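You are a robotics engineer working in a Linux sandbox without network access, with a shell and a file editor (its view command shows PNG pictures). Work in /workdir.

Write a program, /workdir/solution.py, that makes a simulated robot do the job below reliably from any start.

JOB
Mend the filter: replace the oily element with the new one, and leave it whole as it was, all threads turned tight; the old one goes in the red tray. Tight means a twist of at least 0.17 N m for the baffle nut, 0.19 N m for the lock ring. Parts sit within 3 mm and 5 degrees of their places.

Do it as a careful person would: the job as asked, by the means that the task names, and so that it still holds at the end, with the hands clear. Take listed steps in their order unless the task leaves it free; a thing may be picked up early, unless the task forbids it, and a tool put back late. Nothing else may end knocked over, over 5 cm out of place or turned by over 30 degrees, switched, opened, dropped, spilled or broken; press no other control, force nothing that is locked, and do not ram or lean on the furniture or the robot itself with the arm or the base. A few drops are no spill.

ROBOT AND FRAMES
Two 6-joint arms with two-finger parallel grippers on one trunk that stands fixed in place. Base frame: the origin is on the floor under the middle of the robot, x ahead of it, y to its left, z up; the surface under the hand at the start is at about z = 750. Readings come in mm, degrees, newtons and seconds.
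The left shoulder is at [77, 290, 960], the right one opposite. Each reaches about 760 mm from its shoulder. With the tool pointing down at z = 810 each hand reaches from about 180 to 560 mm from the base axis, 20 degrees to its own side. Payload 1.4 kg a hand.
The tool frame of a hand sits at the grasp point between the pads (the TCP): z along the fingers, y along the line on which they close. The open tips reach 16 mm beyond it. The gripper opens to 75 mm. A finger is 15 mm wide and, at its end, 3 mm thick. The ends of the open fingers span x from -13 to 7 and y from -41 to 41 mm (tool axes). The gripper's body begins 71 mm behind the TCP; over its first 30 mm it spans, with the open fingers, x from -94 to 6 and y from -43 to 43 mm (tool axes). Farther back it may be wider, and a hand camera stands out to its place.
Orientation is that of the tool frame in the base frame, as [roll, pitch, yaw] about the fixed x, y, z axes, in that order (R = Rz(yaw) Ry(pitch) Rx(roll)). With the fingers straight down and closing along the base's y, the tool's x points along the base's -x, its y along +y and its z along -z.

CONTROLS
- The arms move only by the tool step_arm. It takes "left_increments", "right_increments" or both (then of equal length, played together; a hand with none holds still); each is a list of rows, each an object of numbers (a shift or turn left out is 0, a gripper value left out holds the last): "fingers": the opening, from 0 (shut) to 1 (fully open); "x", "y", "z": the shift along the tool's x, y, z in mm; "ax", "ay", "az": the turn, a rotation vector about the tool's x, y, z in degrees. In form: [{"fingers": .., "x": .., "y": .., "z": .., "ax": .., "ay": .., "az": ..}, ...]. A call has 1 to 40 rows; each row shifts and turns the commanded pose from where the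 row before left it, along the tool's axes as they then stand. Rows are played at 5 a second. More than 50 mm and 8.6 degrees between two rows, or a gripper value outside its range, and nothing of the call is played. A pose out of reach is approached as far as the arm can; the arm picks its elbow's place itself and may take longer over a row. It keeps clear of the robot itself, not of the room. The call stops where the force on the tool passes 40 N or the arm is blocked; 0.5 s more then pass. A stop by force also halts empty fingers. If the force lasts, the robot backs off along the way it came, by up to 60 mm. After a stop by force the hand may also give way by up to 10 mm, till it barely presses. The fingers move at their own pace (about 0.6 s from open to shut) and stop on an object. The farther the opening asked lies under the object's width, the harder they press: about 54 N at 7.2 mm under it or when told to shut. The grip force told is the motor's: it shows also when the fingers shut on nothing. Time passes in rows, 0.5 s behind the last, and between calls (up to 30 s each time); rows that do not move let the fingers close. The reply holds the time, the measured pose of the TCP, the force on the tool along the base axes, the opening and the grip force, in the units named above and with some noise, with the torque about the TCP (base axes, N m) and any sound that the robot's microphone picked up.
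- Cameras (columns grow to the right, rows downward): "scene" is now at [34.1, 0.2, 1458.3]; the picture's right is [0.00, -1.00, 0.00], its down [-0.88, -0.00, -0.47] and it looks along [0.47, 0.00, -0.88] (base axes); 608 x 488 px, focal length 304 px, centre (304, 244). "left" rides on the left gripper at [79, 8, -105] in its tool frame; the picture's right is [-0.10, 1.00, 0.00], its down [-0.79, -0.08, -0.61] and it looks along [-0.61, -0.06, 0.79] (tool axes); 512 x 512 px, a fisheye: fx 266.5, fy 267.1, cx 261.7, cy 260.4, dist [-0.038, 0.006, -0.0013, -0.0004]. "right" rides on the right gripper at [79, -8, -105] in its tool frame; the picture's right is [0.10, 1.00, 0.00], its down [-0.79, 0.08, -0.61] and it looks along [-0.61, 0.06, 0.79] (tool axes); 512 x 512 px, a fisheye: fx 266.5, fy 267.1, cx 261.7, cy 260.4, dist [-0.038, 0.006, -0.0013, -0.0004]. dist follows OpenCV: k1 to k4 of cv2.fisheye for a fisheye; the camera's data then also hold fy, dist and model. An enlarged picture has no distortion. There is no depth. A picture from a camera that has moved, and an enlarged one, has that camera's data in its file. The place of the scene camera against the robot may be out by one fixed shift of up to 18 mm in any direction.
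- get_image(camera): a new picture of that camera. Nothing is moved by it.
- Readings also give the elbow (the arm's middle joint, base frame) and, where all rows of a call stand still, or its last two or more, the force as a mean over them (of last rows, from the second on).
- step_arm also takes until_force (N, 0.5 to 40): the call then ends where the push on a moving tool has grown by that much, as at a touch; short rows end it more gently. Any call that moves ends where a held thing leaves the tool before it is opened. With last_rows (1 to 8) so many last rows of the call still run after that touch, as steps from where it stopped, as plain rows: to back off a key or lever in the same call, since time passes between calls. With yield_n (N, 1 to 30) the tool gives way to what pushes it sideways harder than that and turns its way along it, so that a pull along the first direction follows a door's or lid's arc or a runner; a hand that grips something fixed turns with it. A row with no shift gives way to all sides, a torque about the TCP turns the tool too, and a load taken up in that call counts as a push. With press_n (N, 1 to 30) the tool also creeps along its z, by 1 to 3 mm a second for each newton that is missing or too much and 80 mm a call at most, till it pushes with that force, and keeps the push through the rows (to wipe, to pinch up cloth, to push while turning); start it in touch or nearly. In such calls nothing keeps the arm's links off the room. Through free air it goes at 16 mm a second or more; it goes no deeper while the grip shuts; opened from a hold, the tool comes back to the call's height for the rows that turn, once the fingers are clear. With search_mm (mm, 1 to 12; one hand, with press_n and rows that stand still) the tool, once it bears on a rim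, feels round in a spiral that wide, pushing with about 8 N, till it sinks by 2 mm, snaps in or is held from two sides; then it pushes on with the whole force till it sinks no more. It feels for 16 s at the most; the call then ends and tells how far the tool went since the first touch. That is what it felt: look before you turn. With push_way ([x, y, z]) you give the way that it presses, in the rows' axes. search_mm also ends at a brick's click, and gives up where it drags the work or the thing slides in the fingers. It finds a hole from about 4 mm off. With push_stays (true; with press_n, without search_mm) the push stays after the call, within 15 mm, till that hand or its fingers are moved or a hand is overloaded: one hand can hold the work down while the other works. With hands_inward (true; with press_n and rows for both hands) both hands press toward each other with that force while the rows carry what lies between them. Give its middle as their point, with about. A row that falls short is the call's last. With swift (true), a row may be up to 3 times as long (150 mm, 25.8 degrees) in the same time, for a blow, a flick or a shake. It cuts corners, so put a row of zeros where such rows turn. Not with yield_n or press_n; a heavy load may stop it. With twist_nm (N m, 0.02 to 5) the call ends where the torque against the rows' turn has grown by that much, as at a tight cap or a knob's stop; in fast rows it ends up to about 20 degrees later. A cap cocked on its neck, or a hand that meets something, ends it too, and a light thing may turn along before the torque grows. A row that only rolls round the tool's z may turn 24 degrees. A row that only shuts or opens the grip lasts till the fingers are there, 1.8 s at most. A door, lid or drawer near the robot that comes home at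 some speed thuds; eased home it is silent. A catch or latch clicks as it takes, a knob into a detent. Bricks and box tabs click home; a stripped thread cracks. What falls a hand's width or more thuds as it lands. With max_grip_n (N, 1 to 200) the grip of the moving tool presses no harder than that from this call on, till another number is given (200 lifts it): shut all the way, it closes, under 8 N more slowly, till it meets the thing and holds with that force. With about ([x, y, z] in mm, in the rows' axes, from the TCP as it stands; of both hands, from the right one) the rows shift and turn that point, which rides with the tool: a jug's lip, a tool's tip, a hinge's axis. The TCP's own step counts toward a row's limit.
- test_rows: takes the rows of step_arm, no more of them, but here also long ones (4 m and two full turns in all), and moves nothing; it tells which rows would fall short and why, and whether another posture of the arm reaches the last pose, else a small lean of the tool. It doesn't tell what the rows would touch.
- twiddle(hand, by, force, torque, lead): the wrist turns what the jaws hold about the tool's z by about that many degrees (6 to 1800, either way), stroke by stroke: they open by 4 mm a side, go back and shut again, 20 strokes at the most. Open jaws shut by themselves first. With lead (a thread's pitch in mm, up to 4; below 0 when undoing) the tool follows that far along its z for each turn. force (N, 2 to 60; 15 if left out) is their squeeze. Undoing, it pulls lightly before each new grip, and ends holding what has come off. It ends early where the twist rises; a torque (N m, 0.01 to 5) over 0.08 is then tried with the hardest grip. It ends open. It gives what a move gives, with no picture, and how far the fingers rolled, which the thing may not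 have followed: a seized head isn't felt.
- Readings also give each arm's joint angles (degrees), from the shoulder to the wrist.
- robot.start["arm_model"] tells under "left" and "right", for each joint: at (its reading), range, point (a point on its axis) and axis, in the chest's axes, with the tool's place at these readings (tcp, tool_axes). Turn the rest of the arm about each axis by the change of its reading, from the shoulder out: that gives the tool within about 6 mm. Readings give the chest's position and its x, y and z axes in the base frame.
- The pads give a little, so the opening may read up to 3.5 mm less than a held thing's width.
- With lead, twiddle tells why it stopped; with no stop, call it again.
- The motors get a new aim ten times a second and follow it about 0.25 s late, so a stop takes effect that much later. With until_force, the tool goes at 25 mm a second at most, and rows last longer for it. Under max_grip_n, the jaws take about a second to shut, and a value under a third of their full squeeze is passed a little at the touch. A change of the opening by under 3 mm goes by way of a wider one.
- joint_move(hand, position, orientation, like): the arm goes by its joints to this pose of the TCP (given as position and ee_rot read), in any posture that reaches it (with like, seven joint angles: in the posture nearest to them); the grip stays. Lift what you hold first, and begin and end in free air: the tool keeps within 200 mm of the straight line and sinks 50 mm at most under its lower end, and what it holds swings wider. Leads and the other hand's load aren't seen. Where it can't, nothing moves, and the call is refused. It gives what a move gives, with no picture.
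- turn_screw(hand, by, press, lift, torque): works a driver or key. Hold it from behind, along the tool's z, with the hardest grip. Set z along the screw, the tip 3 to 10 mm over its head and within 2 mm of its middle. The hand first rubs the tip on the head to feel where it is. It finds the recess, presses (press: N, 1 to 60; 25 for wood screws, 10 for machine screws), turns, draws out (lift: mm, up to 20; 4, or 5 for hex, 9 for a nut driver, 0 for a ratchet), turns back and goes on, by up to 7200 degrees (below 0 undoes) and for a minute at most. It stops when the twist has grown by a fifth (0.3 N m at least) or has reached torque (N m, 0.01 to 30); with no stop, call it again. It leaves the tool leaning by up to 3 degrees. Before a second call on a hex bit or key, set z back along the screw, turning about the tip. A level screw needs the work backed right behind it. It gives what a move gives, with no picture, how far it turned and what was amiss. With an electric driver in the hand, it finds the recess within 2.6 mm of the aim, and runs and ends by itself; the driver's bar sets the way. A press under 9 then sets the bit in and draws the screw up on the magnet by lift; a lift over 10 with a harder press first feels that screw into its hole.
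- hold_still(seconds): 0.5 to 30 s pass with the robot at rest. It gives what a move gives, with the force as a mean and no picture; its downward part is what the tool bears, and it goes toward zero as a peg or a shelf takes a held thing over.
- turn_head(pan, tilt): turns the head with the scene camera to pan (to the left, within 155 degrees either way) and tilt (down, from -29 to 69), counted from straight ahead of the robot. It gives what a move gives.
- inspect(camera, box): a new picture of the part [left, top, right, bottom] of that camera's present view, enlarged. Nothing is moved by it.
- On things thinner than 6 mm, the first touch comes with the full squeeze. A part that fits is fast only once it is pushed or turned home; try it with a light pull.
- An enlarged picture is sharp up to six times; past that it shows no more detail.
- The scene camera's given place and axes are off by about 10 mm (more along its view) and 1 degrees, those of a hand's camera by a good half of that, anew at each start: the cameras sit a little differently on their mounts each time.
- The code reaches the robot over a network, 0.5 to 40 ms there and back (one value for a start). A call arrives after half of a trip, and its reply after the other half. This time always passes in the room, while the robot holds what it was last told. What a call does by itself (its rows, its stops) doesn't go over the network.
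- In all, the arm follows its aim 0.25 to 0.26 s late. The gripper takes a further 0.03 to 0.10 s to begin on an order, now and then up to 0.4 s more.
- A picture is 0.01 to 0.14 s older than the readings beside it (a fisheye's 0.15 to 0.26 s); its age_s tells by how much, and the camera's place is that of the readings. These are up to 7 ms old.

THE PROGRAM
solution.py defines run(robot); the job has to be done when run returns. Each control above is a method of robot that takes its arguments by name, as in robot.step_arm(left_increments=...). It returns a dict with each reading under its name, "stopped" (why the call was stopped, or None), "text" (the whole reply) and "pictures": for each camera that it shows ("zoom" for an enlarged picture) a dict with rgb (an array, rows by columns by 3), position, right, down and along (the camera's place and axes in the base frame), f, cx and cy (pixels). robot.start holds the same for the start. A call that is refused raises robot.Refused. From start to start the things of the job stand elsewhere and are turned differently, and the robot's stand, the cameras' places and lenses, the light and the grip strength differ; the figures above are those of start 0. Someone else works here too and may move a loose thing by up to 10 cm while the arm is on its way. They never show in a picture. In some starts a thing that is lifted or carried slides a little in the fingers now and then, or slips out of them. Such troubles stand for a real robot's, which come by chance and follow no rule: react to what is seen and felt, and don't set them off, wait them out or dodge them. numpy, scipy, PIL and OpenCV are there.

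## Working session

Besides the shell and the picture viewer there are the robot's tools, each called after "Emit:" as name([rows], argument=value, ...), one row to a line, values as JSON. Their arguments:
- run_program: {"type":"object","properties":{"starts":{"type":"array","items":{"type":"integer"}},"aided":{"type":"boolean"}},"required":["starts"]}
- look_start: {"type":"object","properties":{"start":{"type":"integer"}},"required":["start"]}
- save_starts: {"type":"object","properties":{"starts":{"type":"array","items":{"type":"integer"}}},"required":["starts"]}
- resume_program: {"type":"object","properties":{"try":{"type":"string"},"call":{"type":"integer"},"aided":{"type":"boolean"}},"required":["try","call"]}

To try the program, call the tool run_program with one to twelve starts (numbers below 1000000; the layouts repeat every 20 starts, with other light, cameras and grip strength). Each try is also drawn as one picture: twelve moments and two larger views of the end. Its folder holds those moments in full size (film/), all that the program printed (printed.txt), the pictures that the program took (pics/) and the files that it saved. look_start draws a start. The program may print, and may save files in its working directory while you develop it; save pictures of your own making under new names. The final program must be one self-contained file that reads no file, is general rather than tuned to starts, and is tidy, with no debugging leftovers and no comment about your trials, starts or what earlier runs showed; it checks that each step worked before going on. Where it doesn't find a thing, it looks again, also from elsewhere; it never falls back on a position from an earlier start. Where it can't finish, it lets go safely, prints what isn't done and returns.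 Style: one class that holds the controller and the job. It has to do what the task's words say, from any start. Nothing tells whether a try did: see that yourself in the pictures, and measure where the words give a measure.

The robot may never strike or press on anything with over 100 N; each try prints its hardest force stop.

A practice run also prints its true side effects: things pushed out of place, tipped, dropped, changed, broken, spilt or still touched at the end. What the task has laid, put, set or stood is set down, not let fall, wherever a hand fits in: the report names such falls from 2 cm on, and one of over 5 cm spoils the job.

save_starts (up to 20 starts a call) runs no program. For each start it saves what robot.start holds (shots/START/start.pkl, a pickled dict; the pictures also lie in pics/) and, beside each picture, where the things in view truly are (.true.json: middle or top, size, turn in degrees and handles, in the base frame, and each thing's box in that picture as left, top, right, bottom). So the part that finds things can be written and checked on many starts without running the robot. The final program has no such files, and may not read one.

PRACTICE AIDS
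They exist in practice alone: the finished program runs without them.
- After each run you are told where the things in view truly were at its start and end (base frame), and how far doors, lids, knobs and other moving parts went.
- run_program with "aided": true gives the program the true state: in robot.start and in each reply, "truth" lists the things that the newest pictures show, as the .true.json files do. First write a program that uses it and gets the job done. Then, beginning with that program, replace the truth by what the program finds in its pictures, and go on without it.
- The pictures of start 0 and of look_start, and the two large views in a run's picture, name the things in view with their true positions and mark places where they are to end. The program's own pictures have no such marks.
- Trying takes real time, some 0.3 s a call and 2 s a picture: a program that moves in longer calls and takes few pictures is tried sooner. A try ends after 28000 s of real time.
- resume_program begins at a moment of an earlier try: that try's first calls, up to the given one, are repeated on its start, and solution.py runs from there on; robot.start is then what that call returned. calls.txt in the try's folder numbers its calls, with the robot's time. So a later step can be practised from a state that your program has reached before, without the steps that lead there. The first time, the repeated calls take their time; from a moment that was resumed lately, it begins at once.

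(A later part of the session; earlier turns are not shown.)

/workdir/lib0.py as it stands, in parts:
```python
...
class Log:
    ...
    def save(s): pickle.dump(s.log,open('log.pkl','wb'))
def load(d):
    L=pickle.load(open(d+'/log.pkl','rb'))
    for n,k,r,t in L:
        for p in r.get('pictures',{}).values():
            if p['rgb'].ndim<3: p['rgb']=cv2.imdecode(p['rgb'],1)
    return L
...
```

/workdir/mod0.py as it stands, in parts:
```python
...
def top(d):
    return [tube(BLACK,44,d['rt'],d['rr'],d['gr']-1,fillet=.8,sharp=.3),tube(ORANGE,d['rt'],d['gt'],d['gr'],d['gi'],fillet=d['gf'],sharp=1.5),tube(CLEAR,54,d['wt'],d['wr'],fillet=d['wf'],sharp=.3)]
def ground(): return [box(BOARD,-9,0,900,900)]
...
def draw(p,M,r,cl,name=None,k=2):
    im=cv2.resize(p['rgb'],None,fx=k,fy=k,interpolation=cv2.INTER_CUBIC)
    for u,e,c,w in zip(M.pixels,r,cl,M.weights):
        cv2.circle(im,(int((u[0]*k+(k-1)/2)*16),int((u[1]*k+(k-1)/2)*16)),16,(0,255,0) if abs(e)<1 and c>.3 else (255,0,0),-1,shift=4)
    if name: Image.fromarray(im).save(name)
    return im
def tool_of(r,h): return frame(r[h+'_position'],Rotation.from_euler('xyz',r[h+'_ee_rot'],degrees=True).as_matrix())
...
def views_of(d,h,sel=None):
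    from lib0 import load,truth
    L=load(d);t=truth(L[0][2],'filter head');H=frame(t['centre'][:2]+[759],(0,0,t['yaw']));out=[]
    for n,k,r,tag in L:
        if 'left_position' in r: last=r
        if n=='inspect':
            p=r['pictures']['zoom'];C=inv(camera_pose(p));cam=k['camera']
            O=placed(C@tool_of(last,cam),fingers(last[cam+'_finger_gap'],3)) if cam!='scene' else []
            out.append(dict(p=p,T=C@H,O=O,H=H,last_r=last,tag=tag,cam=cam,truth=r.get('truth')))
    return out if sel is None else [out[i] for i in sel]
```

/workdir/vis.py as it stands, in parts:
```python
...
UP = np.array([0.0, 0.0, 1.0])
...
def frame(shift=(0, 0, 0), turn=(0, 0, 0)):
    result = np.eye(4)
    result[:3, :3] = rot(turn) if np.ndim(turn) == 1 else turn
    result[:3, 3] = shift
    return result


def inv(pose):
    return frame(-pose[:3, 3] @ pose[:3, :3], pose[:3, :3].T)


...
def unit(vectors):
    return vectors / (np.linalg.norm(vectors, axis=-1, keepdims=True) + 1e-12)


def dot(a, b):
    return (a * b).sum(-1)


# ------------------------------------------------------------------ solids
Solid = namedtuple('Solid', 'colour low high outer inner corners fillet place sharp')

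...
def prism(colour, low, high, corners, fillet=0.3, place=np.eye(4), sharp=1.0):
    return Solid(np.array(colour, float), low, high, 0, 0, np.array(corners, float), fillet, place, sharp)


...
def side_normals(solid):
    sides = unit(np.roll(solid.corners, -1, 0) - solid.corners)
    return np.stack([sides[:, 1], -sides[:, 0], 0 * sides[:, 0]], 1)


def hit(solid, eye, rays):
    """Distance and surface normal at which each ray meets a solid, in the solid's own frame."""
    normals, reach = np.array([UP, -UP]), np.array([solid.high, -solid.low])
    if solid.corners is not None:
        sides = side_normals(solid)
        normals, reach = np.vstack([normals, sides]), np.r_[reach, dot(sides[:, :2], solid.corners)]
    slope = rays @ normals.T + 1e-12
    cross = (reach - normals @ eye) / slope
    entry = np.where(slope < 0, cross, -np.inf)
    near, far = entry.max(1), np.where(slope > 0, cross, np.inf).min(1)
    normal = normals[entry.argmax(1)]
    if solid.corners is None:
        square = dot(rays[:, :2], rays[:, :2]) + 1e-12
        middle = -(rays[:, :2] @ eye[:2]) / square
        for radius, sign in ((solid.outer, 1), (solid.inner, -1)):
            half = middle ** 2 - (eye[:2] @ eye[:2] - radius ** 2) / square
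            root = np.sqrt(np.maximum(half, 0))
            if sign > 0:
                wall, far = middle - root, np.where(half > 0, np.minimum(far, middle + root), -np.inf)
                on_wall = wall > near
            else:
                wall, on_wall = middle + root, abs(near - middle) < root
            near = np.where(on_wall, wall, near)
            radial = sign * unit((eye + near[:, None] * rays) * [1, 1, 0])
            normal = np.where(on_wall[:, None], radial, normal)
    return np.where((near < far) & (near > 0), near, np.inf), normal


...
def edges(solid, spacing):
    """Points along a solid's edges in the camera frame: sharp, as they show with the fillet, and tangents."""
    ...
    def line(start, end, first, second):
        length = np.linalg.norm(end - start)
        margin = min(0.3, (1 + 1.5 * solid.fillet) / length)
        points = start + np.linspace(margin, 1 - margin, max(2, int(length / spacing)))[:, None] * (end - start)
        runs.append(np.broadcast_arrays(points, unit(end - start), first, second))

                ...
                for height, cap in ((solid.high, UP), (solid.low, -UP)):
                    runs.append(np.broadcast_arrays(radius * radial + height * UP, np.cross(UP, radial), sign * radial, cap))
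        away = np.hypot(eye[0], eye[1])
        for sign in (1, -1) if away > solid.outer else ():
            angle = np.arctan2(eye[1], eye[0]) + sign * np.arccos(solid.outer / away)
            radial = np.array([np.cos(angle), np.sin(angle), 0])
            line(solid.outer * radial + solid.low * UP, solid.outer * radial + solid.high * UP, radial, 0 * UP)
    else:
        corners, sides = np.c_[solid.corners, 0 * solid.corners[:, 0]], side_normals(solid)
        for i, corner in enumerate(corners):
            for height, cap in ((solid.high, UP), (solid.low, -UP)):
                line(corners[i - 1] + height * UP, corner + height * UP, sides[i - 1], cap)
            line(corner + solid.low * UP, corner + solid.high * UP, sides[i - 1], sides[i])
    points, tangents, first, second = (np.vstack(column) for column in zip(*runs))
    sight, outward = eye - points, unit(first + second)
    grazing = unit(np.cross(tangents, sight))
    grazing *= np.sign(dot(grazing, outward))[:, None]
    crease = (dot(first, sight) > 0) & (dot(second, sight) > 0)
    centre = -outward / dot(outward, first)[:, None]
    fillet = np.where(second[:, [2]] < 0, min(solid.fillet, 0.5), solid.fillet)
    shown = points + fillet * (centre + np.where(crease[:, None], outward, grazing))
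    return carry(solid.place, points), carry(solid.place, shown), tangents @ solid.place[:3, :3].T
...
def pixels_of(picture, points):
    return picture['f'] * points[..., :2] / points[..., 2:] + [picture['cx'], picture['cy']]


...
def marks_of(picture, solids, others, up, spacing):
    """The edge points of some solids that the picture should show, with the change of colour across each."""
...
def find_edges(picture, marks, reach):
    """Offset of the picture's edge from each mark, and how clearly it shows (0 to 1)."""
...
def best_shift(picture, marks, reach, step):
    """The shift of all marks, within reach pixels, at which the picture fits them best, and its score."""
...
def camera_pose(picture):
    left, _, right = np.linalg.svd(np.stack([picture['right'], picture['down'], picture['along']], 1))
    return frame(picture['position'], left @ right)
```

Emit:
run_program(starts=[0,1,7,10,12,16,18,20,21,27,30,36], aided=true)

```text
start 0: the program ran to its end; ended at 30 s after 32 calls; force stops 0; side effects: none; picture: runs/006_start0/film.png
truly, at the start (base frame, mm): filter head middle [368.0, 60.0, 812.0], turned -80.0 degrees; new element middle [479.0, 135.0, 772.0], turned 27.0 degrees; baffle middle [368.0, 60.0, 849.0], turned -80.0 degrees; filter bowl middle [368.0, 60.0, 843.0], turned -80.0 degrees; bowl guard middle [368.0, 60.0, 838.0], turned -80.0 degrees; baffle nut middle [368.0, 60.0, 859.0], turned -80.0 degrees; lock ring middle [368.0, 60.0, 813.0], turned -80.0 degrees; red tray top [562.0, -158.0, 763.0], turned -46.0 degrees; filter kit board middle [445.0, 35.0, 757.0], turned -46.0 degrees; scrap tray middle [562.0, -158.0, 771.0], turned -46.0 degrees; air filter leaflet middle [564.0, 326.0, 883.0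], turned -45.0 degrees
truly, at the end (base frame, mm): filter head middle [368.0, 60.0, 812.0], turned -80.0 degrees; new element middle [479.0, 135.0, 772.0], turned 27.0 degrees; baffle middle [368.0, 60.0, 849.0], turned -80.0 degrees; filter bowl middle [368.0, 60.0, 843.0], turned -80.0 degrees; bowl guard middle [368.0, 60.0, 838.0], turned -80.0 degrees; baffle nut middle [368.0, 60.0, 859.0], turned -80.0 degrees; lock ring middle [368.0, 60.0, 813.0], turned -80.0 degrees; oily element middle [368.0, 60.0, 832.0], turned -80.0 degrees; red tray top [562.0, -158.0, 763.0], turned -46.0 degrees; filter kit board middle [445.0, 35.0, 757.0], turned -46.0 degrees; scrap tray middle [562.0, -158.0, 771.0], turned -46.0 degrees; air filter leaflet middle [564.0, 326.0, 883.0], turned -45.0 degrees

start 1: the program ran to its end; ended at 30 s after 32 calls; force stops 0; side effects: none; picture: runs/006_start1/film.png
truly, at the start (base frame, mm): filter head middle [366.0, 65.0, 812.0], turned -44.0 degrees; new element middle [364.0, 214.0, 772.0], turned -1.0 degrees; baffle middle [366.0, 65.0, 849.0], turned -44.0 degrees; filter bowl middle [366.0, 65.0, 843.0], turned -44.0 degrees; bowl guard middle [366.0, 65.0, 838.0], turned -44.0 degrees; baffle nut middle [366.0, 65.0, 859.0], turned -44.0 degrees; lock ring middle [366.0, 65.0, 813.0], turned -44.0 degrees; red tray top [549.0, -147.0, 763.0], turned -46.0 degrees; filter kit board middle [432.0, 46.0, 757.0], turned -46.0 degrees; scrap tray middle [549.0, -147.0, 771.0], turned -46.0 degrees; air filter leaflet middle [615.0, 304.0, 883.0], turned -45.0 degrees
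truly, at the end (base frame, mm): filter head middle [366.0, 65.0, 812.0], turned -44.0 degrees; new element middle [364.0, 214.0, 772.0], turned -1.0 degrees; baffle middle [366.0, 65.0, 849.0], turned -44.0 degrees; filter bowl middle [366.0, 65.0, 843.0], turned -44.0 degrees; bowl guard middle [366.0, 65.0, 838.0], turned -44.0 degrees; baffle nut middle [366.0, 65.0, 859.0], turned -44.0 degrees; lock ring middle [366.0, 65.0, 813.0], turned -44.0 degrees; red tray top [549.0, -147.0, 763.0], turned -46.0 degrees; filter kit board middle [432.0, 46.0, 757.0], turned -46.0 degrees; scrap tray middle [549.0, -147.0, 771.0], turned -46.0 degrees; air filter leaflet middle [615.0, 304.0, 883.0], turned -45.0 degrees; batch press air lever middle [329.0, 711.0, 794.0], turned to 0.0 degrees (shut 90.0, open 0.0)
truly, parts that move: batch press air lever turns from 90 (shut) to 0 (open) degrees: 0 at the start, 0 to 0 on the way, 0 at the end

start 7: the program ran to its end; ended at 30 s after 32 calls; force stops 0; side effects: none; picture: runs/006_start7/film.png
truly, at the start (base frame, mm): filter head middle [409.0, -25.0, 812.0], turned -64.0 degrees; new element middle [316.0, 165.0, 772.0], turned 15.0 degrees; baffle middle [409.0, -25.0, 849.0], turned -64.0 degrees; filter bowl middle [409.0, -25.0, 843.0], turned -64.0 degrees; bowl guard middle [409.0, -25.0, 838.0], turned -64.0 degrees; baffle nut middle [409.0, -25.0, 859.0], turned -64.0 degrees; lock ring middle [409.0, -25.0, 813.0], turned -64.0 degrees; red tray top [550.0, -205.0, 763.0], turned -45.0 degrees; filter kit board middle [430.0, -14.0, 757.0], turned -45.0 degrees; scrap tray middle [550.0, -205.0, 771.0], turned -45.0 degrees; air filter leaflet middle [544.0,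 304.0, 883.0], turned -45.0 degrees
truly, at the end (base frame, mm): filter head middle [409.0, -25.0, 812.0], turned -64.0 degrees; new element middle [316.0, 165.0, 772.0], turned 15.0 degrees; baffle middle [409.0, -25.0, 849.0], turned -64.0 degrees; filter bowl middle [409.0, -25.0, 843.0], turned -64.0 degrees; bowl guard middle [409.0, -25.0, 838.0], turned -64.0 degrees; baffle nut middle [409.0, -25.0, 859.0], turned -64.0 degrees; lock ring middle [409.0, -25.0, 813.0], turned -64.0 degrees; red tray top [550.0, -205.0, 763.0], turned -45.0 degrees; scrap tray middle [550.0, -205.0, 771.0], turned -45.0 degrees; filter kit board middle [430.0, -14.0, 757.0], turned -45.0 degrees; air filter leaflet middle [544.0, 304.0, 883.0], turned -45.0 degrees; piping chart middle [664.0, 466.0, 867.0], turned -45.0 degrees; batch press air lever middle [258.0, 711.0, 794.0], turned to 0.0 degrees (shut 90.0, open 0.0)
truly, parts that move: batch press air lever turns from 90 (shut) to 0 (open) degrees: 0 at the start, 0 to 0 on the way, 0 at the end

start 10: the program ran to its end; ended at 31 s after 32 calls; force stops 0; side effects: none; picture: runs/006_start10/film.png
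truly, at the start (base frame, mm): filter head middle [354.0, 40.0, 812.0], turned -47.0 degrees; new element middle [224.0, 228.0, 772.0], turned 149.0 degrees; baffle middle [354.0, 40.0, 849.0], turned -47.0 degrees; filter bowl middle [354.0, 40.0, 843.0], turned -47.0 degrees; bowl guard middle [354.0, 40.0, 838.0], turned -47.0 degrees; baffle nut middle [354.0, 40.0, 859.0], turned -47.0 degrees; lock ring middle [354.0, 40.0, 813.0], turned -47.0 degrees; red tray top [497.0, -159.0, 763.0], turned -44.0 degrees; filter kit board middle [373.0, 30.0, 757.0], turned -44.0 degrees; air filter leaflet middle [522.0, 288.0, 883.0], turned -46.0 degrees; scrap tray middle [497.0, -159.0, 771.0], turned -44.0 degrees
truly, at the end (base frame, mm): filter head middle [354.0, 40.0, 812.0], turned -47.0 degrees; new element middle [224.0, 228.0, 772.0], turned 149.0 degrees; baffle middle [354.0, 40.0, 849.0], turned -47.0 degrees; filter bowl middle [354.0, 40.0, 843.0], turned -47.0 degrees; bowl guard middle [354.0, 40.0, 838.0], turned -47.0 degrees; baffle nut middle [354.0, 40.0, 859.0], turned -47.0 degrees; lock ring middle [354.0, 40.0, 813.0], turned -47.0 degrees; red tray top [497.0, -159.0, 763.0], turned -44.0 degrees; filter kit board middle [373.0, 30.0, 757.0], turned -44.0 degrees; scrap tray middle [497.0, -159.0, 771.0], turned -44.0 degrees; air filter leaflet middle [522.0, 288.0, 883.0], turned -46.0 degrees; batch press air lever middle [258.0, 711.0, 794.0], turned to 0.0 degrees (shut 90.0, open 0.0); piping chart middle [664.0, 466.0, 867.0], turned -45.0 degrees
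truly, parts that move: batch press air lever turns from 90 (shut) to 0 (open) degrees: 0 at the start, 0 to 0 on the way, 0 at the end

start 12: the program ran to its end; ended at 31 s after 32 calls; force stops 0; side effects: none; picture: runs/006_start12/film.png
truly, at the start (base frame, mm): filter head middle [373.0, 110.0, 812.0], turned -24.0 degrees; new element middle [225.0, 53.0, 772.0], turned -89.0 degrees; baffle middle [373.0, 110.0, 849.0], turned -24.0 degrees; filter bowl middle [373.0, 110.0, 843.0], turned -24.0 degrees; bowl guard middle [373.0, 110.0, 838.0], turned -24.0 degrees; baffle nut middle [373.0, 110.0, 859.0], turned -24.0 degrees; lock ring middle [373.0, 110.0, 813.0], turned -24.0 degrees; red tray top [499.0, -174.0, 763.0], turned -46.0 degrees; filter kit board middle [384.0, 20.0, 757.0], turned -46.0 degrees; scrap tray middle [499.0, -174.0, 771.0], turned -46.0 degrees; air filter leaflet middle [580.0, 268.0, 883.0], turned -45.0 degrees
truly, at the end (base frame, mm): filter head middle [373.0, 110.0, 812.0], turned -24.0 degrees; new element middle [225.0, 53.0, 772.0], turned -89.0 degrees; baffle middle [373.0, 110.0, 849.0], turned -24.0 degrees; filter bowl middle [373.0, 110.0, 843.0], turned -24.0 degrees; bowl guard middle [373.0, 110.0, 838.0], turned -24.0 degrees; baffle nut middle [373.0, 110.0, 859.0], turned -24.0 degrees; lock ring middle [373.0, 110.0, 813.0], turned -24.0 degrees; oily element middle [373.0, 110.0, 832.0], turned -24.0 degrees; red tray top [499.0, -174.0, 763.0], turned -46.0 degrees; filter kit board middle [384.0, 20.0, 757.0], turned -46.0 degrees; scrap tray middle [499.0, -174.0, 771.0], turned -46.0 degrees; air filter leaflet middle [580.0, 268.0, 883.0], turned -45.0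 degrees; batch press air lever middle [294.0, 676.0, 794.0], turned to 0.0 degrees (shut 90.0, open 0.0)
truly, parts that move: batch press air lever turns from 90 (shut) to 0 (open) degrees: 0 at the start, 0 to 0 on the way, 0 at the end

start 16: the program ran to its end; ended at 30 s after 32 calls; force stops 0; side effects: none; picture: runs/006_start16/film.png
truly, at the start (base frame, mm): filter head middle [396.0, 22.0, 812.0], turned -53.0 degrees; new element middle [291.0, 137.0, 772.0], turned 28.0 degrees; baffle middle [396.0, 22.0, 849.0], turned -53.0 degrees; filter bowl middle [396.0, 22.0, 843.0], turned -53.0 degrees; bowl guard middle [396.0, 22.0, 838.0], turned -53.0 degrees; baffle nut middle [396.0, 22.0, 859.0], turned -53.0 degrees; lock ring middle [396.0, 22.0, 813.0], turned -53.0 degrees; red tray top [505.0, -159.0, 763.0], turned -46.0 degrees; filter kit board middle [388.0, 34.0, 757.0], turned -46.0 degrees; scrap tray middle [505.0, -159.0, 771.0], turned -46.0 degrees; air filter leaflet middle [509.0, 339.0, 883.0], turned -45.0 degrees
truly, at the end (base frame, mm): filter head middle [396.0, 22.0, 812.0], turned -53.0 degrees; new element middle [291.0, 137.0, 772.0], turned 28.0 degrees; baffle middle [396.0, 22.0, 849.0], turned -53.0 degrees; filter bowl middle [396.0, 22.0, 843.0], turned -53.0 degrees; bowl guard middle [396.0, 22.0, 838.0], turned -53.0 degrees; baffle nut middle [396.0, 22.0, 859.0], turned -53.0 degrees; lock ring middle [396.0, 22.0, 813.0], turned -53.0 degrees; red tray top [505.0, -159.0, 763.0], turned -46.0 degrees; scrap tray middle [505.0, -159.0, 771.0], turned -46.0 degrees; filter kit board middle [388.0, 34.0, 757.0], turned -46.0 degrees; air filter leaflet middle [509.0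, 339.0, 883.0], turned -45.0 degrees; piping chart middle [628.0, 501.0, 867.0], turned -45.0 degrees

start 18: the program ran to its end; ended at 31 s after 32 calls; force stops 0; side effects: none; picture: runs/006_start18/film.png
truly, at the start (base frame, mm): filter head middle [359.0, 6.0, 812.0], turned -46.0 degrees; new element middle [240.0, 89.0, 772.0], turned -160.0 degrees; baffle middle [359.0, 6.0, 849.0], turned -46.0 degrees; filter bowl middle [359.0, 6.0, 843.0], turned -46.0 degrees; bowl guard middle [359.0, 6.0, 838.0], turned -46.0 degrees; baffle nut middle [359.0, 6.0, 859.0], turned -46.0 degrees; lock ring middle [359.0, 6.0, 813.0], turned -46.0 degrees; red tray top [477.0, -145.0, 763.0], turned -46.0 degrees; filter kit board middle [361.0, 48.0, 757.0], turned -46.0 degrees; scrap tray middle [477.0, -145.0, 771.0], turned -46.0 degrees; air filter leaflet middle [544.0, 304.0, 883.0], turned -45.0 degrees
truly, at the end (base frame, mm): filter head middle [359.0, 6.0, 812.0], turned -46.0 degrees; new element middle [240.0, 89.0, 772.0], turned -160.0 degrees; baffle middle [359.0, 6.0, 849.0], turned -46.0 degrees; filter bowl middle [359.0, 6.0, 843.0], turned -46.0 degrees; bowl guard middle [359.0, 6.0, 838.0], turned -46.0 degrees; baffle nut middle [359.0, 6.0, 859.0], turned -46.0 degrees; lock ring middle [359.0, 6.0, 813.0], turned -46.0 degrees; red tray top [477.0, -145.0, 763.0], turned -46.0 degrees; scrap tray middle [477.0, -145.0, 771.0], turned -46.0 degrees; filter kit board middle [361.0, 48.0, 757.0], turned -46.0 degrees; air filter leaflet middle [544.0, 304.0, 883.0], turned -45.0 degrees; batch press air lever middle [258.0, 711.0, 794.0], turned to 0.0 degrees (shut 90.0, open 0.0); piping chart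 middle [664.0, 466.0, 867.0], turned -45.0 degrees
truly, parts that move: batch press air lever turns from 90 (shut) to 0 (open) degrees: 0 at the start, 0 to 0 on the way, 0 at the end

start 20: the program ran to its end; ended at 30 s after 32 calls; force stops 0; side effects: none; picture: runs/006_start20/film.png
truly, at the start (base frame, mm): filter head middle [368.0, 60.0, 812.0], turned -80.0 degrees; new element middle [479.0, 135.0, 772.0], turned 27.0 degrees; baffle middle [368.0, 60.0, 849.0], turned -80.0 degrees; filter bowl middle [368.0, 60.0, 843.0], turned -80.0 degrees; bowl guard middle [368.0, 60.0, 838.0], turned -80.0 degrees; baffle nut middle [368.0, 60.0, 859.0], turned -80.0 degrees; lock ring middle [368.0, 60.0, 813.0], turned -80.0 degrees; red tray top [562.0, -158.0, 763.0], turned -46.0 degrees; filter kit board middle [445.0, 35.0, 757.0], turned -46.0 degrees; scrap tray middle [562.0, -158.0, 771.0], turned -46.0 degrees; air filter leaflet middle [564.0, 326.0, 883.0], turned -45.0 degrees
truly, at the end (base frame, mm): filter head middle [368.0, 60.0, 812.0], turned -80.0 degrees; new element middle [479.0, 135.0, 772.0], turned 27.0 degrees; baffle middle [368.0, 60.0, 849.0], turned -80.0 degrees; filter bowl middle [368.0, 60.0, 843.0], turned -80.0 degrees; bowl guard middle [368.0, 60.0, 838.0], turned -80.0 degrees; baffle nut middle [368.0, 60.0, 859.0], turned -80.0 degrees; lock ring middle [368.0, 60.0, 813.0], turned -80.0 degrees; oily element middle [368.0, 60.0, 832.0], turned -80.0 degrees; red tray top [562.0, -158.0, 763.0], turned -46.0 degrees; filter kit board middle [445.0, 35.0, 757.0], turned -46.0 degrees; scrap tray middle [562.0, -158.0, 771.0], turned -46.0 degrees; air filter leaflet middle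 [564.0, 326.0, 883.0], turned -45.0 degrees

start 21: the program ran to its end; ended at 30 s after 32 calls; force stops 0; side effects: none; picture: runs/006_start21/film.png
truly, at the start (base frame, mm): filter head middle [366.0, 65.0, 812.0], turned -44.0 degrees; new element middle [364.0, 214.0, 772.0], turned -1.0 degrees; baffle middle [366.0, 65.0, 849.0], turned -44.0 degrees; filter bowl middle [366.0, 65.0, 843.0], turned -44.0 degrees; bowl guard middle [366.0, 65.0, 838.0], turned -44.0 degrees; baffle nut middle [366.0, 65.0, 859.0], turned -44.0 degrees; lock ring middle [366.0, 65.0, 813.0], turned -44.0 degrees; red tray top [549.0, -147.0, 763.0], turned -46.0 degrees; filter kit board middle [432.0, 46.0, 757.0], turned -46.0 degrees; air filter leaflet middle [615.0, 304.0, 883.0], turned -45.0 degrees; scrap tray middle [549.0, -147.0, 771.0], turned -46.0 degrees
truly, at the end (base frame, mm): filter head middle [366.0, 65.0, 812.0], turned -44.0 degrees; new element middle [364.0, 214.0, 772.0], turned -1.0 degrees; baffle middle [366.0, 65.0, 849.0], turned -44.0 degrees; filter bowl middle [366.0, 65.0, 843.0], turned -44.0 degrees; bowl guard middle [366.0, 65.0, 838.0], turned -44.0 degrees; baffle nut middle [366.0, 65.0, 859.0], turned -44.0 degrees; lock ring middle [366.0, 65.0, 813.0], turned -44.0 degrees; red tray top [549.0, -147.0, 763.0], turned -46.0 degrees; filter kit board middle [432.0, 46.0, 757.0], turned -46.0 degrees; scrap tray middle [549.0, -147.0, 771.0], turned -46.0 degrees; air filter leaflet middle [615.0, 304.0, 883.0], turned -45.0 degrees; batch press air lever middle [329.0, 711.0, 794.0], turned to 0.0 degrees (shut 90.0, open 0.0)
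truly, parts that move: batch press air lever turns from 90 (shut) to 0 (open) degrees: 0 at the start, 0 to 0 on the way, 0 at the end

start 27: the program ran to its end; ended at 30 s after 32 calls; force stops 0; side effects: none; picture: runs/006_start27/film.png
truly, at the start (base frame, mm): filter head middle [409.0, -25.0, 812.0], turned -64.0 degrees; new element middle [316.0, 165.0, 772.0], turned 15.0 degrees; baffle middle [409.0, -25.0, 849.0], turned -64.0 degrees; filter bowl middle [409.0, -25.0, 843.0], turned -64.0 degrees; bowl guard middle [409.0, -25.0, 838.0], turned -64.0 degrees; baffle nut middle [409.0, -25.0, 859.0], turned -64.0 degrees; lock ring middle [409.0, -25.0, 813.0], turned -64.0 degrees; red tray top [550.0, -205.0, 763.0], turned -45.0 degrees; filter kit board middle [430.0, -14.0, 757.0], turned -45.0 degrees; scrap tray middle [550.0, -205.0, 771.0], turned -45.0 degrees; air filter leaflet middle [544.0, 304.0, 883.0], turned -45.0 degrees
truly, at the end (base frame, mm): filter head middle [409.0, -25.0, 812.0], turned -64.0 degrees; new element middle [316.0, 165.0, 772.0], turned 15.0 degrees; baffle middle [409.0, -25.0, 849.0], turned -64.0 degrees; filter bowl middle [409.0, -25.0, 843.0], turned -64.0 degrees; bowl guard middle [409.0, -25.0, 838.0], turned -64.0 degrees; baffle nut middle [409.0, -25.0, 859.0], turned -64.0 degrees; lock ring middle [409.0, -25.0, 813.0], turned -64.0 degrees; red tray top [550.0, -205.0, 763.0], turned -45.0 degrees; scrap tray middle [550.0, -205.0, 771.0], turned -45.0 degrees; filter kit board middle [430.0, -14.0, 757.0], turned -45.0 degrees; air filter leaflet middle [544.0, 304.0, 883.0], turned -45.0 degrees; batch press air lever middle [258.0, 711.0, 794.0],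 turned to 0.0 degrees (shut 90.0, open 0.0); piping chart middle [664.0, 466.0, 867.0], turned -45.0 degrees
truly, parts that move: batch press air lever turns from 90 (shut) to 0 (open) degrees: 0 at the start, 0 to 0 on the way, 0 at the end

start 30: the program ran to its end; ended at 30 s after 32 calls; force stops 0; side effects: none; picture: runs/006_start30/film.png
truly, at the start (base frame, mm): filter head middle [354.0, 40.0, 812.0], turned -47.0 degrees; new element middle [224.0, 228.0, 772.0], turned 149.0 degrees; baffle middle [354.0, 40.0, 849.0], turned -47.0 degrees; filter bowl middle [354.0, 40.0, 843.0], turned -47.0 degrees; bowl guard middle [354.0, 40.0, 838.0], turned -47.0 degrees; baffle nut middle [354.0, 40.0, 859.0], turned -47.0 degrees; lock ring middle [354.0, 40.0, 813.0], turned -47.0 degrees; red tray top [497.0, -159.0, 763.0], turned -44.0 degrees; filter kit board middle [373.0, 30.0, 757.0], turned -44.0 degrees; scrap tray middle [497.0, -159.0, 771.0], turned -44.0 degrees; air filter leaflet middle [522.0, 288.0, 883.0], turned -46.0 degrees
truly, at the end (base frame, mm): filter head middle [354.0, 40.0, 812.0], turned -47.0 degrees; new element middle [224.0, 228.0, 772.0], turned 149.0 degrees; baffle middle [354.0, 40.0, 849.0], turned -47.0 degrees; filter bowl middle [354.0, 40.0, 843.0], turned -47.0 degrees; bowl guard middle [354.0, 40.0, 838.0], turned -47.0 degrees; baffle nut middle [354.0, 40.0, 859.0], turned -47.0 degrees; lock ring middle [354.0, 40.0, 813.0], turned -47.0 degrees; red tray top [497.0, -159.0, 763.0], turned -44.0 degrees; filter kit board middle [373.0, 30.0, 757.0], turned -44.0 degrees; scrap tray middle [497.0, -159.0, 771.0], turned -44.0 degrees; air filter leaflet middle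 [522.0, 288.0, 883.0], turned -46.0 degrees; batch press air lever middle [258.0, 711.0, 794.0], turned to 0.0 degrees (shut 90.0, open 0.0); piping chart middle [664.0, 466.0, 867.0], turned -45.0 degrees
truly, parts that move: batch press air lever turns from 90 (shut) to 0 (open) degrees: 0 at the start, 0 to 0 on the way, 0 at the end

start 36: the program ran to its end; ended at 31 s after 32 calls; force stops 0; side effects: none; picture: runs/006_start36/film.png
truly, at the start (base frame, mm): filter head middle [396.0, 22.0, 812.0], turned -53.0 degrees; new element middle [291.0, 137.0, 772.0], turned 28.0 degrees; baffle middle [396.0, 22.0, 849.0], turned -53.0 degrees; filter bowl middle [396.0, 22.0, 843.0], turned -53.0 degrees; bowl guard middle [396.0, 22.0, 838.0], turned -53.0 degrees; baffle nut middle [396.0, 22.0, 859.0], turned -53.0 degrees; lock ring middle [396.0, 22.0, 813.0], turned -53.0 degrees; red tray top [505.0, -159.0, 763.0], turned -46.0 degrees; filter kit board middle [388.0, 34.0, 757.0], turned -46.0 degrees; air filter leaflet middle [509.0, 339.0, 883.0], turned -45.0 degrees; scrap tray middle [505.0, -159.0, 771.0], turned -46.0 degrees
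truly, at the end (base frame, mm): filter head middle [396.0, 22.0, 812.0], turned -53.0 degrees; new element middle [291.0, 137.0, 772.0], turned 28.0 degrees; baffle middle [396.0, 22.0, 849.0], turned -53.0 degrees; filter bowl middle [396.0, 22.0, 843.0], turned -53.0 degrees; bowl guard middle [396.0, 22.0, 838.0], turned -53.0 degrees; baffle nut middle [396.0, 22.0, 859.0], turned -53.0 degrees; lock ring middle [396.0, 22.0, 813.0], turned -53.0 degrees; oily element middle [396.0, 22.0, 832.0], turned -53.0 degrees; red tray top [505.0, -159.0, 763.0], turned -46.0 degrees; scrap tray middle [505.0, -159.0, 771.0], turned -46.0 degrees; filter kit board middle [388.0, 34.0, 757.0], turned -46.0 degrees; air filter leaflet middle [509.0, 339.0, 883.0], turned -45.0 degrees; piping chart middle [628.0, 501.0, 867.0], turned -45.0 degrees
```

```bash
cd /workdir; python3 -c "
from lib0 import *
I=[]
for s in (0,21):
  L=load(f'runs/006_start{s}')
  Z=[(t,r['pictures']['zoom']) for n,k,r,t in L if n=='inspect']
  I+=[cv2.resize(np.clip(Z[i][1]['rgb']*1.5,0,255).astype('uint8')[130:450],None,fx=1,fy=1) for i in (0,2,3,4)]
Image.fromarray(np.vstack([np.hstack(I[:4]),np.hstack(I[4:])])).save('v/a.png')
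"
```

```text
(no output)
```

View /workdir/v/a.png

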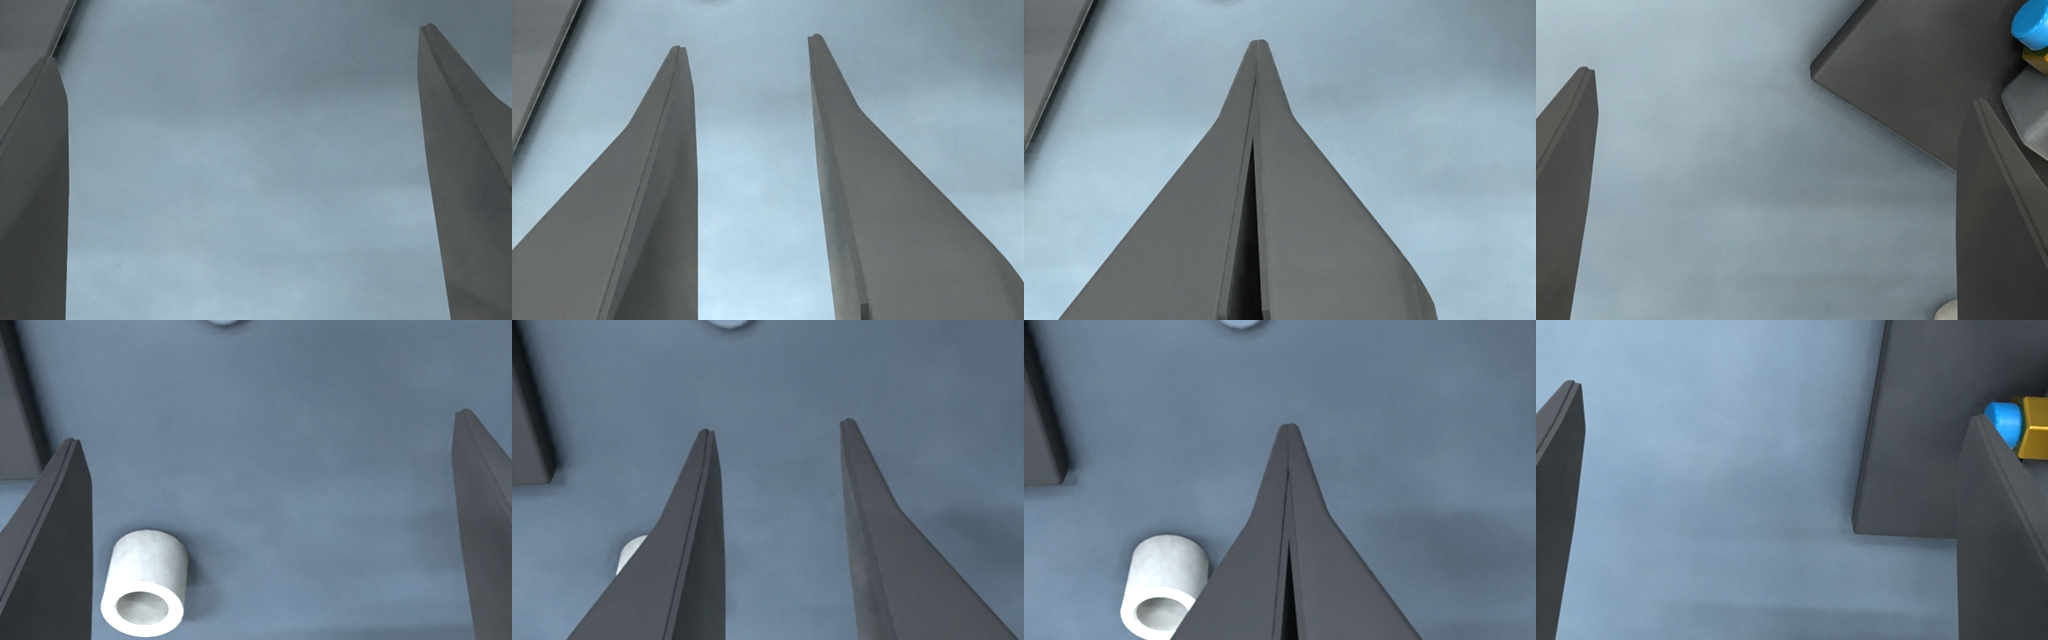

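```bash
cd /workdir; python3 - <<'EOF'
s=open('vis.py').read()
a=s.index("Solid = namedtuple");b=s.index("def hit(")
s=s[:a]+'''Solid = namedtuple('Solid', 'colour low high outer inner corners sides fillet place sharp')


def tube(colour, low, high, outer, inner=0.0, fillet=0.3, place=np.eye(4), sharp=1.0):
    """A cylinder about z, hollow if inner is given. sharp tells how much its edges count in a fit."""
    return Solid(np.array(colour, float), low, high, outer, inner, None, None, fillet, place, sharp)


def block(colour, low, high, foot, top=None, fillet=0.3, place=np.eye(4), sharp=1.0):
    """A convex block between two outlines, each given anticlockwise."""
    corners = np.array([[(x, y, z) for x, y in outline] for outline, z in ((foot, low), (foot if top is None else top, high))])
    sides = unit(np.cross(np.roll(corners[0], -1, 0) - corners[0], corners[1] - corners[0]))
    return Solid(np.array(colour, float), low, high, 0, 0, corners, sides, fillet, place, sharp)


def oblong(left, right, front, back):
    return [(right, front), (right, back), (left, back), (left, front)]


def box(colour, low, high, half_x, half_y, **more):
    return block(colour, low, high, oblong(-half_x, half_x, -half_y, half_y), **more)


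def placed(pose, solids):
    return [solid._replace(place=pose @ solid.place) for solid in solids]


'''+s[b:]
s=s.replace('''        sides = side_normals(solid)
        normals, reach = np.vstack([normals, sides]), np.r_[reach, dot(sides[:, :2], solid.corners)]
''','''        normals, reach = np.vstack([normals, solid.sides]), np.r_[reach, dot(solid.sides, solid.corners[0])]
''')
a=s.index("        corners, sides = np.c_[solid.corners");b=s.index("    points, tangents, first, second = (np.vstack")
s=s[:a]+'''        foot, top = solid.corners
        for i, side in enumerate(solid.sides):
            line(top[i], top[(i + 1) % len(top)], side, UP)
            line(foot[i], foot[(i + 1) % len(top)], side, -UP)
            line(foot[i], top[i], solid.sides[i - 1], side)
'''+s[b:]
open('vis.py','w').write(s)
s=open('mod0.py').read().replace("prism(","block(")
open('mod0.py','w').write(s)
EOF
cat > an8.py <<'EOF'
from mod0 import *
import pickle,glob
from lib0 import load
np.set_printoptions(precision=2,suppress=True,linewidth=220)
FING=(60,60,58)
def fing(d,gap):
    out=[]
    for s in (1,-1):
        def ob(k):
            a,b=sorted((s*(gap/2+d['i'+k]),s*(gap/2+d['o'+k])));return oblong(d['b'+k],d['f'+k],a,b)
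        out+=[block(FING,d['z1'],16,ob('1'),ob('0'),fillet=d['fl']),block(FING,-45,d['z1'],ob('2'),ob('1'),fillet=d['fl'])]
    return out
d=dict(z1=-8,i0=0,o0=2.2,b0=-2,f0=6,i1=.3,o1=7,b1=-19,f1=6.5,i2=2,o2=22,b2=-48,f2=7,fl=.5)
G=[]
for run in sorted(glob.glob('runs/006_start*')):
    L=load(run)
    for h in ('left','right'):
        V=[]
        for n,k,r,tag in L:
            if 'left_position' in r: last=r
            if n=='inspect' and tag==h:
                p=r['pictures']['zoom'];X=tool_of(last,h);V.append(dict(p=p,gap=last[h+'_finger_gap'],K=inv(X)@camera_pose(p),bg=placed(inv(camera_pose(p))@frame((0,0,759)),ground()),up=camera_pose(p)[2,:3]))
        G.append(dict(V=V,K=V[0]['K'],x=np.zeros(6),name=run[9:]+h));print(G[-1]['name'],[v['gap'] for v in V],end=';')
print()
def pose(g,x): return inv(g['K']@frame(x[:3],x[3:]))
for g in G:
    v=g['V'][2];M=marks_of(v['p'],placed(pose(g,g['x']),fing(d,v['gap'])),v['bg'],v['up'],1.5);s,sc=best_shift(v['p'],M,60,3);g['x'][:2]=-s*130/v['p']['f']
free=[k for k in d if k not in('i0','fl')]
W=np.diag([1/9]*3+[1/.16]*3)
for reach in (16,12,8,8,5,5,3,3,2,2):
    A=np.zeros((len(free),)*2);b=np.zeros(len(free));keep=[]
    for g in G:
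        Jp=[];Jd=[];R=[];Wt=[]
        for v in g['V']:
            p=v['p'];M=marks_of(p,placed(pose(g,g['x']),fing(d,v['gap'])),v['bg'],v['up'],1);off,cl=find_edges(p,M,reach);r=-off
            def f(dd,x):
                E=np.vstack([edges(s,1)[1] for s in placed(pose(g,g['x']+x),fing(dd,v['gap']))])
                return len(E),dot(pixels_of(p,E[np.minimum(M.index,len(E)-1)])-M.pixels,M.normals)
            n0,f0=f(d,np.zeros(6))
            def der(k,e):
                for h in (1e-5,-1e-5):
                    n,gg=f({**d,k:d[k]+h} if k else d,e*h)
                    if n==n0: return (gg-f0)/h
                return 0*f0
            Jp.append(np.stack([der(None,e) for e in np.eye(6)],1));Jd.append(np.stack([der(k,np.zeros(6)) for k in free],1));R.append(r);Wt.append(cl*M.weights/(1+(r/(reach/4))**2)*.3);v['last']=(M,r,cl)
        Jp,Jd,r,w=np.vstack(Jp),np.vstack(Jd),np.concatenate(R),np.concatenate(Wt)
        Hi=np.linalg.inv(Jp.T@(Jp*w[:,None])+W);X=Jp.T@(Jd*w[:,None]);gr=Jp.T@(w*r)+W@g['x']
        A+=Jd.T@(Jd*w[:,None])-X.T@Hi@X;b+=Jd.T@(w*r)-X.T@Hi@gr;keep.append((Hi,X,gr));g['sd']=np.sqrt(np.diag(Hi))
    x=-np.linalg.solve(A+np.eye(len(free))*.3,b)
    for g,(Hi,X,gr) in zip(G,keep): g['x']=g['x']-Hi@(gr+X@x)
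    d={**d,**{k:d[k]+a for k,a in zip(free,x)}}
print(' '.join(f'{k}={v:.2f}' for k,v in d.items()))
for g in G: print(g['name'],g['x'],np.array([np.average((abs(v['last'][1])<1)*v['last'][2],weights=v['last'][0].weights) for v in g['V']]))
print(g['sd'],np.mean([g['x'] for g in G],0),np.std([g['x'] for g in G],0))
pickle.dump((d,{g['name']:g['x'] for g in G}),open('fing.pkl','wb'))
I=[draw(v['p'],*v['last'])[250:900] for v in G[2]['V']]
Image.fromarray(np.vstack([np.hstack(I[:2]),np.hstack(I[2:])])).resize((1536,975)).save('v/a.png')
EOF
time python3 an8.py
```

```text
start0left [74.6, 50.3, 25.3, 0.1];start0right [75.3, 50.1, 25.0, 0.2];start1left [75.0, 50.0, 24.9, 0.2];start1right [75.1, 50.2, 25.2, 0.0];start10left [74.9, 49.9, 24.9, 0.0];start10right [74.9, 50.0, 24.8, 0.1];start12left [74.8, 50.0, 25.0, 0.0];start12right [75.0, 50.0, 25.0, 0.0];start16left [75.0, 49.9, 24.9, 0.0];start16right [75.2, 50.3, 25.1, 0.2];start18left [74.7, 50.1, 25.2, 0.0];start18right [75.0, 50.0, 25.0, 0.0];start20left [74.9, 50.1, 24.9, 0.0];start20right [75.1, 49.8, 25.2, 0.0];start21left [74.9, 49.8, 25.2, 0.0];start21right [75.2, 50.1, 25.1, 0.0];start27left [74.9, 49.7, 25.1, 0.0];start27right [74.9, 49.9, 24.8, 0.2];start30left [75.1, 50.4, 25.1, 0.0];start30right [75.0, 49.8, 25.1, 0.1];start36left [75.1, 50.0, 25.0, 0.1];start36right [75.0, 49.9, 24.9, 0.1];start7left [74.8, 50.2, 24.9, 0.0];start7right [75.1, 50.0, 24.8, 0.0];
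z1=-15.31 i0=0.00 o0=2.97 b0=-8.11 f0=5.53 i1=0.73 o1=6.00 b1=-32.75 f1=9.33 i2=1.72 o2=20.45 b2=-52.38 f2=7.25 fl=0.50
start0left [ 2.83  5.67  1.04 -0.78  0.95 -0.16] [0.77 0.61 0.41 0.28]
start0right [ 2.4   0.17  2.76  0.14 -0.07  0.06] [0.73 0.56 0.51 0.15]
start1left [-4.39  0.68  0.43  0.05  0.38 -0.09] [0.72 0.82 0.53 0.1 ]
start1right [ 1.95 -1.17 -2.61  0.93 -1.25 -0.59] [0.05 0.1  0.12 0.06]
start10left [ -0.08   0.38 -14.67   0.34   0.57   0.41] [0.46 0.76 0.37 0.32]
start10right [ 3.45  6.21  2.76 -0.2  -0.84  0.05] [0.61 0.67 0.3  0.27]
start12left [-0.34 -7.02  2.02  0.44  0.28 -0.04] [0.81 0.9  0.47 0.36]
start12right [ 1.51  2.86 -0.69 -0.27 -0.56 -0.19] [0.65 0.6  0.4  0.26]
start16left [ 2.1   0.16 -2.97 -0.14  0.78  0.58] [0.81 0.85 0.34 0.31]
start16right [ 0.21  1.45 -2.81 -0.14 -0.58 -0.33] [0.7  0.63 0.35 0.29]
start18left [-1.45 -3.75  4.11 -0.36  0.97 -0.03] [0.78 0.85 0.45 0.27]
start18right [ 3.12 -2.45  0.07  0.92 -0.44 -0.04] [0.61 0.67 0.51 0.28]
start20left [-0.16 -0.55  3.28 -0.33  0.81 -0.2 ] [0.78 0.88 0.34 0.32]
start20right [ 1.    3.94 11.47  0.09 -0.53 -0.41] [0.72 0.59 0.52 0.3 ]
start21left [-1.92 -5.55  4.3   0.23  0.32 -0.43] [0.74 0.85 0.61 0.22]
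start21right [3.62 0.26 8.06 0.09 0.01 0.06] [0.68 0.62 0.51 0.21]
start27left [-2.92 -1.46  0.14  0.03  0.05  0.97] [0.72 0.8  0.62 0.19]
start27right [ 3.98  1.42 -5.65  0.26 -0.39  0.01] [0.62 0.75 0.34 0.17]
start30left [-4.01  0.24 -0.65 -0.39  0.24  0.02] [0.74 0.82 0.37 0.25]
start30right [ 2.11 -2.6  11.62 -0.27 -0.67 -0.44] [0.69 0.56 0.71 0.17]
start36left [ 1.94 -5.01  0.2  -0.13  0.54  0.02] [0.85 0.89 0.42 0.35]
start36right [ 1.74 -1.21  1.91  0.17 -0.61  0.04] [0.69 0.68 0.39 0.31]
start7left [  1.34   1.33 -12.06   0.56   1.18  -0.17] [0.34 0.34 0.31 0.31]
start7right [-0.98 -2.27  2.1   0.31 -0.91  0.1 ] [0.74 0.65 0.34 0.36]
[0.18 0.28 0.14 0.14 0.07 0.08] [ 0.71 -0.34  0.59  0.07  0.01 -0.03] [2.31 3.17 5.83 0.4  0.67 0.33]
real	1m2.035s
user	0m59.018s
sys	0m0.458s
```

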